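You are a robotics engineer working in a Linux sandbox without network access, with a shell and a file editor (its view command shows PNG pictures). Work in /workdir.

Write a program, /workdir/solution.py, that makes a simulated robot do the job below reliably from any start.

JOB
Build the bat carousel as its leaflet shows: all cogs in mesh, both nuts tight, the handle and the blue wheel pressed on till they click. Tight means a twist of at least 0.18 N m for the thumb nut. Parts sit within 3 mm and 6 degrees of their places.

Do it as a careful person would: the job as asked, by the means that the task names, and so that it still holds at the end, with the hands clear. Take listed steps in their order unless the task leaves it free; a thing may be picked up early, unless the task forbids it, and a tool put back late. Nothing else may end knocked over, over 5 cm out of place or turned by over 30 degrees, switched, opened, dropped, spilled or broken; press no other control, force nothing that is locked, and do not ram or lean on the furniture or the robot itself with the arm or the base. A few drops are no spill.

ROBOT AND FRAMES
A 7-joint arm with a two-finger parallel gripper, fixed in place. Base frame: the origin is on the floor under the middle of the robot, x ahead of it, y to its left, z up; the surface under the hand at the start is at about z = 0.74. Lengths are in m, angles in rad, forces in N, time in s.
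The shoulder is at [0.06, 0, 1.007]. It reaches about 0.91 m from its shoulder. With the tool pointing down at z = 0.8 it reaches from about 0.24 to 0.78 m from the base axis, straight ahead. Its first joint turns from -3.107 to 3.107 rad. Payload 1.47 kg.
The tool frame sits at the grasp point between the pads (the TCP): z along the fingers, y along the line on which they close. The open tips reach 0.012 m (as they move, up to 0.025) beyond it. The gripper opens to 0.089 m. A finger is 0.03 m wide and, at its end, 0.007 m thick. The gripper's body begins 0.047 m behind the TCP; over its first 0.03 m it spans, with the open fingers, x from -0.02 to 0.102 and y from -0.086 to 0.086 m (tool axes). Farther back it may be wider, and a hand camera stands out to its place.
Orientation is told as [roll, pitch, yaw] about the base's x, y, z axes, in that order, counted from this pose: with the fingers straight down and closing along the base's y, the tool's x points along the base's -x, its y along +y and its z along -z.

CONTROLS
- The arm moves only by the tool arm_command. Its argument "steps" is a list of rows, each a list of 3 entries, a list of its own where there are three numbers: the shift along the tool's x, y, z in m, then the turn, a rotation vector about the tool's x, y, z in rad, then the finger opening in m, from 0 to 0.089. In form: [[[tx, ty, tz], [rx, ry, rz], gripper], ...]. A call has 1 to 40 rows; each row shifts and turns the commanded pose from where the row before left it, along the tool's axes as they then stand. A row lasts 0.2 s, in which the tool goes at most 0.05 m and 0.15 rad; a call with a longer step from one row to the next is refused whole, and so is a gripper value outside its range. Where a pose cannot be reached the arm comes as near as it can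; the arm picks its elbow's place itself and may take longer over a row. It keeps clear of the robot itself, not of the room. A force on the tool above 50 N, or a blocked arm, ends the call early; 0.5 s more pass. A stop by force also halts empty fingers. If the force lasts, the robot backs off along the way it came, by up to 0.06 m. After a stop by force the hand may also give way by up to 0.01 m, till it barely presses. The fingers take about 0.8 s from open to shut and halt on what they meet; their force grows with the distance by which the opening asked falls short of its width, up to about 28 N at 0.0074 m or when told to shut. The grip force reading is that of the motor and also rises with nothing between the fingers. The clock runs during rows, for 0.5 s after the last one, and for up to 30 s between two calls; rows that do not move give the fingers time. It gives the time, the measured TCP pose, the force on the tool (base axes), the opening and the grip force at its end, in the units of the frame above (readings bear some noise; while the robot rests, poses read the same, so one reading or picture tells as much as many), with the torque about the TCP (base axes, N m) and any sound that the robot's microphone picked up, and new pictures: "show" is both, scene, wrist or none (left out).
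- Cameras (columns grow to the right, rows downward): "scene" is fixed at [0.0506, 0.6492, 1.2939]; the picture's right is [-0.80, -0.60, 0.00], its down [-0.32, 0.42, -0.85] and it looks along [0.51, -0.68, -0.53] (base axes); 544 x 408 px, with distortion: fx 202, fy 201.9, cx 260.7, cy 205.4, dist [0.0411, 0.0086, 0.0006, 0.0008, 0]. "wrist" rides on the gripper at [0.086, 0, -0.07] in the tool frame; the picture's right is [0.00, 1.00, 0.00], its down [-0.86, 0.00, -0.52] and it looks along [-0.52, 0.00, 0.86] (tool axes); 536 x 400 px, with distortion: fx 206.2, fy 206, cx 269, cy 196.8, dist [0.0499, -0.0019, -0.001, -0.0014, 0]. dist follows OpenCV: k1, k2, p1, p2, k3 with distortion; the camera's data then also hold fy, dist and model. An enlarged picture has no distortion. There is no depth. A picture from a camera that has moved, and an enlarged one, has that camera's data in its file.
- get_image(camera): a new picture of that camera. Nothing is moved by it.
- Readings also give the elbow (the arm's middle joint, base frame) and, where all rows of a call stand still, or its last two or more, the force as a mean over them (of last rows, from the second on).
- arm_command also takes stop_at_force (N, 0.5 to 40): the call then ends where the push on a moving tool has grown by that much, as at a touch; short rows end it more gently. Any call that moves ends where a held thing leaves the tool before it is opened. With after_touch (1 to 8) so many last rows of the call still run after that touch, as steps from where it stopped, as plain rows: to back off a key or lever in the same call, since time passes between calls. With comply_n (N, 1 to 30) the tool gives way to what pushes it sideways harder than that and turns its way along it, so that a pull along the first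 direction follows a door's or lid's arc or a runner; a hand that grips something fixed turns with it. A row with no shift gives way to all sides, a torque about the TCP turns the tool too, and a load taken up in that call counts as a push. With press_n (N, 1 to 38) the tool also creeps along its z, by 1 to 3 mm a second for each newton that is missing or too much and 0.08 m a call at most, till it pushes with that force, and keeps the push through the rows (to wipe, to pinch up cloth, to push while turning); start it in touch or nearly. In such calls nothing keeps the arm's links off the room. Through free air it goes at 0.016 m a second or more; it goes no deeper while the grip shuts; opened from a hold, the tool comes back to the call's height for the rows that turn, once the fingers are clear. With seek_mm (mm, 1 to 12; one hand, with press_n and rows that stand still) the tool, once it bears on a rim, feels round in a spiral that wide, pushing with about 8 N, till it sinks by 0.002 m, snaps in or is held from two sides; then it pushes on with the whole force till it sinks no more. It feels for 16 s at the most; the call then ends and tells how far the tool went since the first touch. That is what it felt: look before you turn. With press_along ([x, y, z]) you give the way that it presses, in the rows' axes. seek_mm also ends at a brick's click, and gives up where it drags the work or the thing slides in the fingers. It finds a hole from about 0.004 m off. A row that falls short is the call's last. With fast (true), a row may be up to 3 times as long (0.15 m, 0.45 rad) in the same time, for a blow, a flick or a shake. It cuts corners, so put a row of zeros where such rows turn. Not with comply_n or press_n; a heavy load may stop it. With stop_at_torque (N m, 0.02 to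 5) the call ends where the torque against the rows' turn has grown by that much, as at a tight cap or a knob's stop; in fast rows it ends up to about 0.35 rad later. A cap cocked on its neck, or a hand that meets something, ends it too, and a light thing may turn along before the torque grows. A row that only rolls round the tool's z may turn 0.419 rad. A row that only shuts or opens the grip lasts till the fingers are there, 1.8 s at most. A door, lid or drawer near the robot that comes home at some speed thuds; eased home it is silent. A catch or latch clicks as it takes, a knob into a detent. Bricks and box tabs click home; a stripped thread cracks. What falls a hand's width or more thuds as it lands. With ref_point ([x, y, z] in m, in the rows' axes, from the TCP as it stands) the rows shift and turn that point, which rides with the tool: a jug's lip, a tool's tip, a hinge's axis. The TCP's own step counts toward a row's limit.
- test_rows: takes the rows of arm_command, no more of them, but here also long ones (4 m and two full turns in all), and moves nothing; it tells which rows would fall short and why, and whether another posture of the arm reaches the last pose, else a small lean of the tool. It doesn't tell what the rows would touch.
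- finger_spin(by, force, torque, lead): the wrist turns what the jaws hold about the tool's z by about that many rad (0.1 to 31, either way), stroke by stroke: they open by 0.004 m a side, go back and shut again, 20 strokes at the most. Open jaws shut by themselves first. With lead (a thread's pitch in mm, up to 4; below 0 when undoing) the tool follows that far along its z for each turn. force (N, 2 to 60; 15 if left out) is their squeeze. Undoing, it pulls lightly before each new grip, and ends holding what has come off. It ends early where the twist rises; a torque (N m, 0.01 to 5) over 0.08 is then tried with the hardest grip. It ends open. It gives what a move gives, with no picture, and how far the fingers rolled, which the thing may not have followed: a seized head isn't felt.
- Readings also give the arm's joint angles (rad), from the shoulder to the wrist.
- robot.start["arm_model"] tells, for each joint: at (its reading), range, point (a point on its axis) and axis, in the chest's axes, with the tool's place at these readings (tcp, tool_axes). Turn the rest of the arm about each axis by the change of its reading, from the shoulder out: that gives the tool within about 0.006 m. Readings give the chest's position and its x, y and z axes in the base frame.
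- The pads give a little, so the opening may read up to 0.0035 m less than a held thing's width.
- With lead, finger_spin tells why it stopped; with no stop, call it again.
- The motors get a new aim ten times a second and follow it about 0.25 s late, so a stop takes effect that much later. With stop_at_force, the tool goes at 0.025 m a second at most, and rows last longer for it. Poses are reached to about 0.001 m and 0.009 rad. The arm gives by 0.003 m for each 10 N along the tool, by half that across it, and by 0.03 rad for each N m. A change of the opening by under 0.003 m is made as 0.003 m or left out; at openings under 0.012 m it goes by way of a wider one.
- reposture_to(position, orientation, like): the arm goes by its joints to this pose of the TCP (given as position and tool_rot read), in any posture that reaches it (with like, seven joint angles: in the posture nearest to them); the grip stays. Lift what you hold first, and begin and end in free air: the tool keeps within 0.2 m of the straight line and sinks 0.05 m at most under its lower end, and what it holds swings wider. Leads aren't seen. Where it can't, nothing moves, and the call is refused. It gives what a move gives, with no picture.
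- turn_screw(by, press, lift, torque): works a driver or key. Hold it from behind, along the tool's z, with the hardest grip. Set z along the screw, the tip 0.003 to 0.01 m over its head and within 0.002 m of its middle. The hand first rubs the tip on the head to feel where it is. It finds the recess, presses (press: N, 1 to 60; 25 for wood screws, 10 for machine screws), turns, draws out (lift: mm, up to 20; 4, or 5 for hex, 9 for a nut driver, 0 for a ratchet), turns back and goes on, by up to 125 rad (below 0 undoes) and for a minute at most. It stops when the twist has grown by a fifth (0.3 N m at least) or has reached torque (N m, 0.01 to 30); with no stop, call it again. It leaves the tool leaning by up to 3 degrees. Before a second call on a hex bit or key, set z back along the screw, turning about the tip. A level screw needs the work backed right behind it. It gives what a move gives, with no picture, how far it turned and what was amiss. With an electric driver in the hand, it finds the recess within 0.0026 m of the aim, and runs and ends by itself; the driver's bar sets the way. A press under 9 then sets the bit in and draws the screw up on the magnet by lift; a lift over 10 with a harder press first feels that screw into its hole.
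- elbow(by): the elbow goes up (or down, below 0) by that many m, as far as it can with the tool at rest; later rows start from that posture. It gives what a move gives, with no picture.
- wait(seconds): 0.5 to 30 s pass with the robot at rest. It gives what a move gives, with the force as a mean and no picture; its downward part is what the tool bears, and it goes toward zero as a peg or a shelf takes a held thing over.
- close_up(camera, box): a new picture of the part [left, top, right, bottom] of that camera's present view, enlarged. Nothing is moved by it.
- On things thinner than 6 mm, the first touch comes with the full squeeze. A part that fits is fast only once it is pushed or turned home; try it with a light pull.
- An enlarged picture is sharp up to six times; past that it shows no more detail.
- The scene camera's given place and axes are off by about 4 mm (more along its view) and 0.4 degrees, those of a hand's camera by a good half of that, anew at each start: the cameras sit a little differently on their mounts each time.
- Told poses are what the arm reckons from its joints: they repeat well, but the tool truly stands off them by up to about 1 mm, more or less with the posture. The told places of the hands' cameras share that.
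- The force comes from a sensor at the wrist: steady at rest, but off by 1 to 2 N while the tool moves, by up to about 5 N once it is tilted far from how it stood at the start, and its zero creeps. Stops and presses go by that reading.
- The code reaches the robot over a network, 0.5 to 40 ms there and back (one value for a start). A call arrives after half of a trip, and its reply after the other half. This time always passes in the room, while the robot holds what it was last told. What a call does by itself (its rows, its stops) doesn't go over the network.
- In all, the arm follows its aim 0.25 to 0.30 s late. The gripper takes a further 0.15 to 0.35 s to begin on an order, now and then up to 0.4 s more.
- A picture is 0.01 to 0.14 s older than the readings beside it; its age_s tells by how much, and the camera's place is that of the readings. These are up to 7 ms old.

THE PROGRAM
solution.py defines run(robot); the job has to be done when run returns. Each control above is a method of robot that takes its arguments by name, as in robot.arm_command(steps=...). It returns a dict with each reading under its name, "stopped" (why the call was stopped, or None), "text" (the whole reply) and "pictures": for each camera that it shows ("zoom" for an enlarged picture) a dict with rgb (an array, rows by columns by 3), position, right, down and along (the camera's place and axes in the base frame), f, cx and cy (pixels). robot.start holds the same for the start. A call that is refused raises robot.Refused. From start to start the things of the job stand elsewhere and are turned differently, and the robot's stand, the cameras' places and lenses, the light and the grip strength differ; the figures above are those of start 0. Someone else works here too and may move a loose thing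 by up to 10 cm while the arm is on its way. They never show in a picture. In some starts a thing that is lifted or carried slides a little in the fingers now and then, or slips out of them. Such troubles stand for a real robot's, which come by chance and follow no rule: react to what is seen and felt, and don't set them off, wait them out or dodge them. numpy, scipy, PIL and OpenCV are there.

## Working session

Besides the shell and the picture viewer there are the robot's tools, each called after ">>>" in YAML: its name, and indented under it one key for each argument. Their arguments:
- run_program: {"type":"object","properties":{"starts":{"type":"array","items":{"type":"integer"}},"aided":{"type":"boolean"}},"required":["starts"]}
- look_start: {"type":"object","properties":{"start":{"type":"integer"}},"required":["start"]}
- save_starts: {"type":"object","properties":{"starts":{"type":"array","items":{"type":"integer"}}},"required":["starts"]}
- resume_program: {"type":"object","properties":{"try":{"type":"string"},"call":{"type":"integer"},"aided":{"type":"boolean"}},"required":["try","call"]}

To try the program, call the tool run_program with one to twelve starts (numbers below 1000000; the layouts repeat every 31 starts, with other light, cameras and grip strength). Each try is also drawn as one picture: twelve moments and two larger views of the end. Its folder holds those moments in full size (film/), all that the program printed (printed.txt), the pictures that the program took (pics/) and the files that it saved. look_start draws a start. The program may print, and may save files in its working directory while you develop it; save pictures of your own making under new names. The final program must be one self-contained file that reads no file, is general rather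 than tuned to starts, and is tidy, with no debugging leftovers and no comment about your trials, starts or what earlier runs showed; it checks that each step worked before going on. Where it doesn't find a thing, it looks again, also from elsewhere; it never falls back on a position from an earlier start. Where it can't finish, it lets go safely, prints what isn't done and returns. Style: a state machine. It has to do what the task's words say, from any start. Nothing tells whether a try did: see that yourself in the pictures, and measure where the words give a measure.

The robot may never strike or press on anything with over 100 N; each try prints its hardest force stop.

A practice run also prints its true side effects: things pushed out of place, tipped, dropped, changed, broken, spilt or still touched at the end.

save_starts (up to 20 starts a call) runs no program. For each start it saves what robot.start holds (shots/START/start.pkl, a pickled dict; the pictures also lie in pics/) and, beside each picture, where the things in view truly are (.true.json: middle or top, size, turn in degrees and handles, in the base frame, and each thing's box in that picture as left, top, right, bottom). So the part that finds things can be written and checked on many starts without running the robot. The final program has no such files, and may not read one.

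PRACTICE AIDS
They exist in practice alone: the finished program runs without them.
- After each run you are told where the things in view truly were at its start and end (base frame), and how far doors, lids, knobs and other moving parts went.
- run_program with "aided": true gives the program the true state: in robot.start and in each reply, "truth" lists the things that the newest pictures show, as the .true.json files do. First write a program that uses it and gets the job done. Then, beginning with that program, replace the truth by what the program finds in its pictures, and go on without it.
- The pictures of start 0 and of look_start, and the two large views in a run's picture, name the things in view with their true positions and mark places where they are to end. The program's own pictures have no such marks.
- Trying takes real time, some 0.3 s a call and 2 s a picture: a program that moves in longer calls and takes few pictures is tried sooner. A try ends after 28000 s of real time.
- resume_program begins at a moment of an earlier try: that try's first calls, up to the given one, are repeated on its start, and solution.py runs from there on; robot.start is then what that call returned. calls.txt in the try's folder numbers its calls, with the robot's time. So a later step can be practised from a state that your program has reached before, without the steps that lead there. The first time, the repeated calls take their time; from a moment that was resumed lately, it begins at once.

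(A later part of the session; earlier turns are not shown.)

```bash
cd /workdir && ls && wc -l src/*.py
```

```text
D0.pkl
base.py
build.sh
cam0.pkl
data
dev.py
dev_collect.py
dev_log.py
dev_run.py
fitdev.py
kin.py
meas.py
meas2.py
mont.py
pics
runs
shots
solution.py
src
start0
t_col.py
t_fits.py
t_leaf.py
t_mount.py
t_search.py
t_survey.py
t_tiles.py
tab.py
tab2.py
tab3.py
v
vt.py
x_leaf.py
x_step.py
x_stock.py
  188 src/10_geom.py
  119 src/15_models.py
  166 src/20_arm.py
  105 src/25_world.py
  204 src/30_vision.py
  171 src/35_plan.py
  183 src/40_eye.py
  157 src/50_scout.py
   61 src/60_seats.py
  191 src/70_job.py
 1545 total
```

```bash
cd /workdir && cat src/10_geom.py src/15_models.py
```

```text
import dataclasses
import enum
import functools
import itertools
import math

import cv2
import numpy as np
from scipy import ndimage
from scipy.spatial import cKDTree
from scipy.spatial.transform import Rotation

MM = 0.001
DEG = math.pi / 180
X, Y, Z = np.eye(3)
DOWN = np.diag([-1.0, 1.0, -1.0])       # the tool's axes at roll = pitch = yaw = 0


# ---------------------------------------------------------------- geometry

def unit(v):
    return v / (np.linalg.norm(v, axis=-1, keepdims=True) + 1e-15)


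def turn(vector):
    """Rotation matrix of a rotation vector."""
    return Rotation.from_rotvec(vector).as_matrix()


def turn_of(matrix):
    return Rotation.from_matrix(matrix).as_rotvec()


def angle(a, b):
    return math.acos(np.clip(unit(a) @ unit(b), -1, 1))


def swing(a, b):
    """The shortest rotation that takes direction a to direction b."""
    axis = np.cross(a, b)
    if np.linalg.norm(axis) < 1e-9:
        axis = np.cross(a, X if abs(a[0]) < 0.9 else Y)
    return turn(unit(axis) * angle(a, b))


def wrap(value, period=2 * math.pi):
    return (value + period / 2) % period - period / 2


class Pose:
    """A frame: its origin p and its axes, the columns of R."""

    def __init__(self, p=(0, 0, 0), R=np.eye(3)):
        self.p, self.R = np.array(p, float), np.array(R, float)

    def __call__(self, points):
        return np.asarray(points) @ self.R.T + self.p

    def __matmul__(self, other):
        return Pose(self(other.p), self.R @ other.R)

    def inverse(self):
        return Pose(-self.p @ self.R, self.R.T)

    def local(self, points):
        return (np.asarray(points) - self.p) @ self.R

    def shifted(self, by):
        return Pose(self.p + by, self.R)

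    def spun(self, by):
        """The same frame, turned about its own z."""
        return Pose(self.p, self.R @ turn(Z * by))

    @property
    def axis(self):
        return self.R[:, 2]

    @property
    def tilt(self):
        return angle(self.axis, Z)

    @property
    def heading(self):
        R = swing(self.axis, Z) @ self.R
        return math.atan2(R[1, 0], R[0, 0])


def turned(a, b):
    """The angle between the axes of two poses."""
    return np.linalg.norm(turn_of(a.R.T @ b.R))


def blend(a, b, share):
    return Pose(a.p + share * (b.p - a.p), a.R @ turn(share * turn_of(a.R.T @ b.R)))


def lathe(profile, sides=32, at=(0, 0, 0), phase=0.0):
    """A solid from (radius, height) pairs that run out along the foot, up, and in along the top."""
    a = phase + np.arange(sides) * 2 * math.pi / sides
    return np.array([np.c_[r * np.cos(a), r * np.sin(a), np.full(sides, z)] for r, z in profile]) + at


def rod(r, z0, z1, **shape):
    return lathe([(0, z0), (r, z0), (r, z1), (0, z1)], **shape)


def tube(bore, r, z0, z1, **shape):
    return lathe([(bore, z0), (r, z0), (r, z1), (bore, z1)], **shape)


def prism(outline, z0, z1, hub=None):
    """A solid from a counter-clockwise outline, all of which is in sight of hub."""
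    outline = np.array(outline, float)
    core = np.broadcast_to(outline.mean(0) if hub is None else hub, outline.shape)
    rings = ((core, z0), (outline, z0), (outline, z1), (core, z1))
    return np.array([np.c_[ring, np.full(len(ring), z)] for ring, z in rings])


def block(x0, x1, y0, y1, z0, z1):
    return prism([(x0, y0), (x1, y0), (x1, y1), (x0, y1)], z0, z1)


class Mesh:
    """Solids (given in mm) as faces that hide things and as points on the edges that a camera may see."""

    def __init__(self, solids, spacing=1.0):
        quads, ends, faces, inner, count = [], [], [], [], 0
        for solid in solids:
            a = solid * MM
            b = np.roll(a, -1, 1)
            quads.append(np.stack([a, b, np.roll(b, -1, 0), np.roll(a, -1, 0)], 2).reshape(-1, 4, 3))
            core = np.linalg.norm(np.cross(a, b).sum(1), axis=1) < 1e-9
            inner.append(np.repeat(core & np.roll(core, -1), a.shape[1]))
            index = count + np.arange(a.shape[0] * a.shape[1]).reshape(a.shape[:2])
            count += index.size
            for other, way in ((b, 0), (np.roll(a, -1, 0), 1)):
                ends.append(np.stack([a, other], 2).reshape(-1, 2, 3))
                faces.append(np.stack([index, np.roll(index, 1, way)], 2).reshape(-1, 2))
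        self.quads, ends, faces = np.concatenate(quads), np.concatenate(ends), np.concatenate(faces)
        across = np.cross(self.quads[:, 2] - self.quads[:, 0], self.quads[:, 3] - self.quads[:, 1])
        self.areas = np.linalg.norm(across, axis=1) / 2 * ~np.concatenate(inner)
        self.normals = unit(across) * (self.areas > 1e-12)[:, None]
        self.offsets = np.sum(self.normals * self.quads[:, 0], 1)
        length = np.linalg.norm(ends[:, 1] - ends[:, 0], axis=1)
        bend = np.sum(self.normals[faces[:, 0]] * self.normals[faces[:, 1]], 1)
        real = (length > 0.2 * MM) & (bend < 0.9999) & (self.areas[faces].min(1) > 1e-12)
        pieces = np.where(real, np.maximum(1, np.round(length / (spacing * MM))), 0).astype(int)
        edge = np.repeat(np.arange(len(ends)), pieces)
        along = (np.arange(len(edge)) - (np.cumsum(pieces) - pieces)[edge] + 0.5) / pieces[edge]
        self.points = ends[edge, 0] + along[:, None] * (ends[edge, 1] - ends[edge, 0])
        self.tangents = unit(ends[edge, 1] - ends[edge, 0])
        self.lengths = length[edge] / pieces[edge]
        self.faces = faces[edge]
        self.crease = bend[edge] < math.cos(33 * DEG)
        self.corners = np.unique(self.quads.reshape(-1, 3).round(5), axis=0)
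        self.middle = (self.corners.min(0) + self.corners.max(0)) / 2
        self.radius = np.linalg.norm(self.corners - self.middle, axis=1).max()

    def surface(self, spacing):
        """Points spread over all faces, about spacing apart."""
        points = []
        for a, b, c, d in self.quads[self.areas > 1e-12]:
            u = np.linspace(0, 1, 2 + int(max(math.dist(a, b), math.dist(d, c)) / spacing))[:, None, None]
            v = np.linspace(0, 1, 2 + int(max(math.dist(a, d), math.dist(b, c)) / spacing))[None, :, None]
            points.append(((a + u * (b - a)) * (1 - v) + (d + u * (c - d)) * v).reshape(-1, 3))
        points = np.concatenate(points)
        return points[np.unique(np.round(points / (0.7 * spacing)), axis=0, return_index=True)[1]]

    def hides(self, points, eye):
        """Which points lie behind this mesh, seen from eye (all in the mesh's frame)."""
        front = self.normals @ eye - self.offsets > 1e-9
        corners = (self.quads[front] - eye).astype(np.float32)
        rays = (points - eye).astype(np.float32)
        hit = points @ self.normals[front].T - self.offsets[front] < -0.1 * MM
        for k in range(4):
            hit &= rays @ np.cross(corners[:, k], corners[:, (k + 1) % 4]).T <= 0
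        return hit.any(1)

    def edges(self, eye, most=None):
        """Indices of the edge points that can be seen from eye, and which of them are outline."""
        front = (self.normals @ eye - self.offsets > 0)[self.faces]
        outline = front[:, 0] != front[:, 1]
        index = np.flatnonzero(outline | (self.crease & front[:, 0]))
        if most and len(index) > most:
            index = index[(np.arange(most) * len(index) / most).astype(int)]
        index = index[~self.hides(self.points[index], eye)]
        return index, outline[index]


# ---------------------------------------------------------------- the kit (sizes in mm)
# The site frame lies in the middle of the plinth's top: x runs along the pins, from the orange
# cog's to the purple cog's, and y runs away from the robot. A part's frame lies in its foot.

PINS = {"orange cog": -57.6, "white cog": -18.2, "green cog": 18.2, "purple cog": 57.6}
TEETH = {"orange cog": 16, "white cog": 10, "green cog": 14, "purple cog": 12}
STUDS = (-105.0, 105.0)
WASHER, PIN_TOP, STUD_TOP = 1.2, 19.2, 45.0
BOARD_TOP, TABLE_TOP = -21.8, -30.8
BAT_HOLDERS = ((160, 150), (226, 150), (292, 150))
WHEEL_HOLES = [90 * DEG, 210 * DEG, 330 * DEG]
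WHEEL_HOLE_RADIUS = 21.5
LEAFLET_LEAN = 61.5 * DEG


def mark(r, z, x=0.0, y=0.0, **shape):
    """A hole's rim or a painted disc on a face."""
    return rod(r, z - 0.03, z + 0.03, at=(x, y, 0), **shape)


def plinth_solids():
    solids = [block(-124.2, 124.2, -49.5, 49.5, -15, 0)]
    for x in PINS.values():
        solids.append(rod(6, 0, WASHER, at=(x, 0, 0)))
        solids.append(lathe([(0, 0), (3, 0), (3, 18), (1.8, PIN_TOP), (0, PIN_TOP)], at=(x, 0, 0)))
    for x in STUDS:
        solids.append(lathe([(0, 0), (4, 0), (4, 43.7), (3, STUD_TOP), (0, STUD_TOP)], at=(x, 0, 0)))
    return solids


def fixture_solids():
    """What is fixed to the board: bat holders, the wheel's holder, the bridge's rests, the plinth's guides."""
    def stand(x, y, half_x, half_y, height):
        return block(x - half_x, x + half_x, y - half_y, y + half_y, BOARD_TOP, BOARD_TOP + height)
    solids = [stand(x, y, 8.5, 8.5, 12) for x, y in BAT_HOLDERS]
    solids += [stand(280 + x, 55 + y, 14.6 - abs(x), 14.6 - abs(y), 12)
               for x, y in ((12.1, 0), (-12.1, 0), (0, 12.1), (0, -12.1))]
    solids += [stand(x, 125, 3, 23, 10) for x in (-70, 70)]
    return solids + [stand(x, y, 15, 15, 9) for x in (-116, 116) for y in (-41, 41)]


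def leaflet_solids():
    return [block(-212, 212, 0, 303, -3, 0), block(-204, 204, 8, 270, -0.03, 0.03)]


def cog_solids(teeth, shaft):
    pitch = 1.5 * teeth
    flank = [(pitch - 3.75, 1.65), (pitch, 1.9), (pitch + 2.6, 0.75)]
    tooth = np.array([(r, -w, 0) for r, w in flank] + [(r, w, 0) for r, w in flank[::-1]])
    outline = np.concatenate([tooth @ turn(Z * k * 2 * math.pi / teeth).T for k in range(teeth)])[:, :2]
    solids = [prism(outline, 0.15, 7.8), mark(3.4, 0.15)]
    if not shaft:
        return solids + [tube(3.4, 7.95, 7.8, 21.85)]
    square = lathe([(0, 50), (4.97, 50), (4.97, 58.75), (3.25, 60), (0, 60)], 4, phase=45 * DEG)
    return solids + [rod(7.95, 7.8, 21.85), rod(4.95, 21.85, 50), square]


def bat_solids():
    half = [(4.5, 32.2), (7.4, 30.5), (10.35, 35), (14.2, 32.8), (16.8, 38.4), (13.65, 44.7), (8.2, 46.2),
            (4.2, 40.6), (2.35, 40.7), (2, 45.6), (0.7, 42.9)]
    outline = np.array(half + [(-x, z) for x, z in half[::-1]])
    core = np.c_[np.clip(outline[:, 0], -13, 13), np.full(len(outline), 38)]
    rings = ((core, 2.45), (outline, 2.45), (outline, -2.45), (core, -2.45))
    wings = np.array([np.c_[ring[:, 0], np.full(len(ring), y), ring[:, 1]] for ring, y in rings])
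    return [wings, rod(3, 0, 32.2)]


def handle_solids():
    knob = lathe([(0, 5.85), (6.5, 5.85), (6.5, 27.9), (4.4, 29.85), (0, 29.85)], at=(22.9, 0, 0))
    return [rod(8.9, 0, 13.9), block(7.5, 27.5, -5.5, 5.5, 0, 5.85), knob, mark(5.6, 0, sides=4, phase=45 * DEG)]


def wheel_solids():
    holes = [mark(3.5, 37.85, WHEEL_HOLE_RADIUS * math.cos(a), WHEEL_HOLE_RADIUS * math.sin(a)) for a in WHEEL_HOLES]
    return [rod(29, 23.2, 37.85, sides=24), rod(8, 0, 23.2), mark(11, 37.85)] + holes


def bridge_solids():
    holes = [(6, PINS["orange cog"]), (6, PINS["purple cog"])] + [(4.8, x) for x in STUDS]
    return [block(-120, 120, -10.95, 10.95, 0.1, 7.85)] + [mark(r, z, x) for r, x in holes for z in (0.1, 7.85)]


SOLIDS = {
    "orange cog": cog_solids(16, True), "white cog": cog_solids(10, False),
    "green cog": cog_solids(14, False), "purple cog": cog_solids(12, True),
    "spacer": [tube(4.5, 8.95, 0.1, 24.85)], "bridge": bridge_solids(),
    "nut": [tube(4.5, 13.9, 4.8, 13.8, sides=12), tube(4, 8, 0, 4.8)],
    "handle": handle_solids(), "wheel": wheel_solids(), "bat": bat_solids(),
}
MESHES = {kind: Mesh(solids) for kind, solids in SOLIDS.items()}
SKETCHES = {kind: Mesh(solids, 2.0) for kind, solids in SOLIDS.items()}
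CLOUDS = {kind: mesh.surface(3 * MM) for kind, mesh in MESHES.items()}
PLINTH, FIXTURES, LEAFLET = Mesh(plinth_solids()), Mesh(fixture_solids()), Mesh(leaflet_solids(), 3.0)

# The parts in the order of the leaflet's steps.
KIT = ["orange cog", "white cog", "green cog", "purple cog", "spacer", "spacer", "bridge", "nut", "nut",
       "handle", "wheel", "bat", "bat", "bat"]

# The turn about its axis after which a part looks the same.
PERIODS = {**{kind: 360 / teeth for kind, teeth in TEETH.items()},
           "spacer": 15, "bridge": 180, "nut": 30, "handle": 360, "wheel": 120, "bat": 180}


class Thing:
    """A part of the kit and where it was last seen."""

    def __init__(self, kind, pose):
        self.kind, self.pose, self.mesh = kind, pose, MESHES[kind]
        self.fitted = False

    @property
    def middle(self):
        return self.pose(self.mesh.middle)

    @property
    def cloud(self):
        return self.pose(CLOUDS[self.kind])
```

```bash
cd /workdir && cat src/20_arm.py src/25_world.py
```

```text
# ---------------------------------------------------------------- the arm

CAMERA_MOUNT = Pose((0.0857, 0.0, -0.0703), turn(Y * -31.2 * DEG) @ turn(Z * 90 * DEG))
WIDE_OPEN = 0.089


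def tip_reach(opening):
    """How far the finger tips stand beyond the TCP; they swing on links 55 mm long."""
    return math.sqrt(0.055 ** 2 - ((opening - 0.0179) / 2) ** 2) - 0.030


def tool_axes(heading, lean=(0, 0, 0)):
    """The tool turned about the vertical, then leaned by a rotation vector."""
    return turn(lean) @ turn(Z * heading) @ DOWN


class Kinematics:
    """The arm's joints, to tell which poses it reaches with its elbow up."""

    def __init__(self, start):
        model = start["arm_model"]
        chest = Pose(start["chest position"], np.array(start["chest axes"]).T)
        self.at = np.array(model["at"])
        self.low, self.high = np.array(model["range"]).T + [[0.12], [-0.12]]
        self.low[3] = 0.6               # short of the stretched elbow
        self.points = chest(model["point"])
        self.axes = unit(np.array(model["axis"]) @ chest.R.T)
        self.tool = Pose(chest(model["tcp"]), turn(turn_of(chest.R @ np.array(model["tool_axes"]).T)))
        self.shoulder = self.points[0]

    def bearing(self, point):
        return math.atan2(point[1] - self.shoulder[1], point[0] - self.shoulder[0])

    def forward(self, joints):
        """The tool's pose, and each joint's point and axis."""
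        R, t, points, axes = np.eye(3), np.zeros(3), [], []
        for step, point, axis in zip(turn(self.axes * (joints - self.at)[:, None]), self.points, self.axes):
            points.append(R @ point + t)
            axes.append(R @ axis)
            R, t = R @ step, t + R @ (point - step @ point)
        return Pose(t, R) @ self.tool, np.array(points), np.array(axes)

    def solve(self, goal, joints=None):
        """Joint angles for a tool pose, or None."""
        if joints is None:
            joints = np.array([self.bearing(goal.p), 0.2, 0, 1.8, 0, 1.2, 0])
            left = self.forward(joints)[0].R.T @ goal.R
            joints[6] = math.atan2(left[1, 0] - left[0, 1], left[0, 0] + left[1, 1])
        ease = np.array([1, 1, 0.2, 1, 1, 1, 1])
        for _ in range(25):
            joints = np.clip(joints, self.low, self.high)
            pose, points, axes = self.forward(joints)
            error = np.r_[goal.p - pose.p, 0.3 * turn_of(goal.R @ pose.R.T)]
            if np.linalg.norm(error) < 0.3 * MM:
                return joints
            jacobian = np.r_[np.cross(axes, pose.p - points).T, 0.3 * axes.T] * ease
            step = ease * (jacobian.T @ np.linalg.solve(jacobian @ jacobian.T + 1e-4 * np.eye(6), error))
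            joints = joints + step * min(1, 0.5 / np.abs(step).max())
        return None


class Arm:
    """Moves the tool through poses given in the base frame."""

    def __init__(self, robot):
        self.robot = robot
        self.kinematics = Kinematics(robot.start)
        self.reply = robot.start
        self.error = Pose()             # from the tool's pose as read to its pose as the camera has it
        self.aim = self.pose
        self.opening = min(self.gap, WIDE_OPEN)

    @property
    def reading(self):
        return Pose(self.reply["position"], Rotation.from_euler("xyz", self.reply["tool_rot"]).as_matrix() @ DOWN)

    @property
    def pose(self):
        return self.reading @ self.error

    @property
    def gap(self):
        return self.reply["finger_gap"]

    @property
    def force(self):
        return np.array(self.reply["force"])

    @property
    def joints(self):
        return np.array(self.reply["joint angles"])

    def stands_at(self, pose):
        """Correct the readings by the tool's pose in a picture."""
        self.aim = self.aim @ self.pose.inverse() @ pose
        self.error = self.reading.inverse() @ pose

    def call(self, control, **arguments):
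        """Any control that moves; afterwards the arm aims at where it stands."""
        self.reply = getattr(self.robot, control)(**arguments)
        self.aim = self.pose
        return self.reply

    def between(self, start, goal, step=0.04):
        """Poses from start to goal, round the base; the tool turns the way that the last joint allows."""
        def polar(pose):
            bearing = self.kinematics.bearing(pose.p)
            axes = turn(-Z * bearing) @ pose.R
            lean = swing(-Z, axes[:, 2])
            flat = lean.T @ axes @ DOWN
            reach = math.dist(pose.p[:2], self.kinematics.shoulder[:2])
            return np.r_[bearing, reach, pose.p[2], turn_of(lean), math.atan2(-flat[1, 0], -flat[0, 0])]

        def cartesian(v):
            about = turn(Z * v[0])
            place = self.kinematics.shoulder * [1, 1, 0] + about @ [v[1], 0, v[2]]
            return Pose(place, about @ tool_axes(v[6] + math.pi, v[3:6]))

        a, b = polar(start), polar(goal)
        way = math.hypot((b[0] - a[0]) * max(a[1], b[1]), *(b - a)[1:3])
        turning = abs(b[6] - a[6] + b[0] - a[0]) + math.dist(a[3:6], b[3:6]) + abs(b[0] - a[0])
        count = max(1, math.ceil(way / step), math.ceil(turning / 0.14))
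        return [cartesian(v) for v in np.linspace(a, b, count + 1)[1:]]

    def follow(self, poses, opening=None, **options):
        """Go through the poses, a row each. Tells whether the arm got to the end without a stop."""
        if opening is not None:
            self.opening = float(np.clip(opening, 0, WIDE_OPEN))
        for first in range(0, len(poses), 40):
            rows, last = [], self.aim
            for pose in poses[first:first + 40]:
                step = last.inverse() @ pose
                rows.append([step.p.tolist(), turn_of(step.R).tolist(), self.opening])
                last = pose
            self.call("arm_command", steps=rows, **options)
            if self.reply["stopped"] or "out of reach" in self.reply["text"]:
                return False
            if "press_n" not in options:
                self.aim = last
        return True

    def glide(self, poses, opening=None):
        """Go through the poses in free air, come to rest, and learn how far the arm stands off its aim."""
        first, before, last = self.aim, ([self.aim] + poses)[-2], poses[-1]
        ease = [blend(before, last, share) for share in (0.6, 0.9)] if math.dist(before.p, last.p) > 5 * MM else []
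        if not self.follow(poses[:-1] + ease + [last] * 3, opening):
            return False
        self.aim = blend(last, self.pose, 1.0 if math.dist(first.p, last.p) > 0.07 else 0.5)
        return True

    def line(self, goal, step):
        """Poses on the straight way to a goal nearby."""
        count = math.ceil(max(math.dist(self.aim.p, goal.p) / step, turned(self.aim, goal) / 0.1, 1))
        return [blend(self.aim, goal, (k + 1) / count) for k in range(count)]

    def set_opening(self, opening):
        self.follow([self.aim] * 2, opening)

    def reposture(self, goal):
        """Go to a pose by the joints, into the elbow-up posture."""
        joints = self.kinematics.solve(goal)
        like = {} if joints is None else {"like": joints.tolist()}
        orientation = Rotation.from_matrix(goal.R @ DOWN).as_euler("xyz")
        self.call("reposture_to", position=goal.p.tolist(), orientation=orientation.tolist(), **like)


# ---------------------------------------------------------------- keeping clear of things

def boxes(rows):
    """Low and high corners, in m, of boxes given as (x0, x1, y0, y1, z0, z1) in mm."""
    return np.array(rows, float).reshape(-1, 3, 2).transpose(0, 2, 1) * MM


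def clearance(points, corners):
    """The least distance from the points to the boxes."""
    if len(points) == 0:
        return 1.0
    outside = np.maximum(np.maximum(corners[:, :1] - points, points - corners[:, 1:]), 0)
    return math.sqrt(np.einsum("ijk,ijk->ij", outside, outside).min())


class Hand:
    """The fingers, the gripper, its camera and the wrist as boxes in the tool frame."""

    def __init__(self, opening):
        g, t = opening / 2 / MM, tip_reach(opening) / MM
        finger = [(-16, 16, g, g + 6.5, t - 38, t), (-8, 8, g + 3, g + 13.5, t - 45, t - 8),
                  (-14, 14, g + 2, g + 17, t - 60, t - 39), (-8, 8, g + 2, g + 30, t - 70, t - 48),
                  (-8, 8, g + 2, g + 48, t - 85, t - 55)]
        fingers = finger + [(x0, x1, -y1, -y0, z0, z1) for x0, x1, y0, y1, z0, z1 in finger]
        body = [(-22, 32, -52, 52, -130, -44), (-62, -22, -18, 18, -130, -78), (32, 74, -20, 20, -115, -80),
                (72, 110, -22, 22, -105, -60), (-50, 50, -50, 50, -300, -100)]
        self.boxes = boxes(fingers + body)
        self.screen = Mesh([block(*box) for box in fingers + body[:1]], 50.0)
        self.points = np.concatenate([Mesh([block(*box) for box in group], spacing).points
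                                      for group, spacing in ((fingers, 12.0), (body, 40.0))]
                                     + [list(itertools.product(*box.T)) for box in self.boxes])

    @staticmethod
    @functools.cache
    def of_size(millimetres):
        return Hand(millimetres * MM)

    @staticmethod
    def at(opening):
        return Hand.of_size(round(min(opening, WIDE_OPEN) / MM))


class World:
    """The board, what stands on it and round it."""

    SLABS = boxes([(-2000, 2000, -2000, 2000, -200, TABLE_TOP), (-330, 330, -75, 225, -200, BOARD_TOP),
                   (-124.2, 124.2, -49.5, 49.5, -200, 0)])
    SHEET = boxes([(-214, 214, -2, 305, -150, 2)])
    POSTS = np.concatenate([PLINTH.surface(3 * MM), FIXTURES.surface(3 * MM)])
    POSTS = POSTS[np.abs(POSTS[:, 2]) > 0.5 * MM]

    def __init__(self, site):
        self.site = site
        self.leaflet = site @ Pose((0, 0.245, TABLE_TOP * MM), turn(X * LEAFLET_LEAN))
        self.clutter = np.zeros((0, 3))
        self.things = []

    def level(self, height):
        return self.site.p[2] + height * MM

    def floor(self, point):
        """The height of the table, the board or the plinth at a point."""
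        p = self.site.local(point)[:2]
        under = np.all((p > self.SLABS[:, 0, :2]) & (p < self.SLABS[:, 1, :2]), 1)
        return self.site.p[2] + self.SLABS[under, 1, 2].max()

    def cloud(self, without=None):
        """Points on all that stands in the way."""
        clouds = [thing.cloud for thing in self.things if thing is not without]
        return np.concatenate(clouds + [self.site(self.POSTS), self.clutter])

    def screens(self, without=None):
        """What may hide a thing from the camera."""
        return [(thing.mesh, thing.pose) for thing in self.things if thing is not without] \
            + [(PLINTH, self.site), (FIXTURES, self.site)]

    def is_scenery(self, eye, point):
        """Whether what is seen at a point is the leaflet or clutter, or lies off the table's working area."""
        x, y, _ = self.site.local(point)
        behind = self.leaflet.local([point + unit(point - eye) * 0.03])
        return (abs(x) > 0.6 or not -0.33 < y < 0.42 or LEAFLET.hides(behind, self.leaflet.local(eye))[0]
                or np.linalg.norm(self.clutter - point, axis=1).min(initial=1) < 0.014)

    def is_taken(self, point):
        """Whether a point lies on a known thing or a post."""
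        clouds = [thing.cloud for thing in self.things] + [self.site(self.POSTS[self.POSTS[:, 2] > 0])]
        return np.linalg.norm((np.concatenate(clouds) - point)[:, :2], axis=1).min() < 5 * MM

    def is_free(self, tool, hand, cloud, margin, load=None):
        """Whether the hand, and a box of load in it, keep the margin to everything."""
        corners, points = hand.boxes, hand.points
        if load is not None:
            corners = np.concatenate([corners, load[None]])
            points = np.concatenate([points, list(itertools.product(*load.T))])
        points = tool(points)
        low = points[points[:, 2] < self.site.p[2] + margin]
        if clearance(self.site.local(low), self.SLABS) < min(margin, 2 * MM if load is None else 1):
            return False
        if clearance(self.leaflet.local(points), self.SHEET) < margin + 3 * MM:
            return False
        near = tool.local(cloud[cloud[:, 2] > points[:, 2].min() - margin])
        near = near[np.all((near > corners[:, 0].min(0) - margin) & (near < corners[:, 1].max(0) + margin), 1)]
        return clearance(near, corners) >= margin
```

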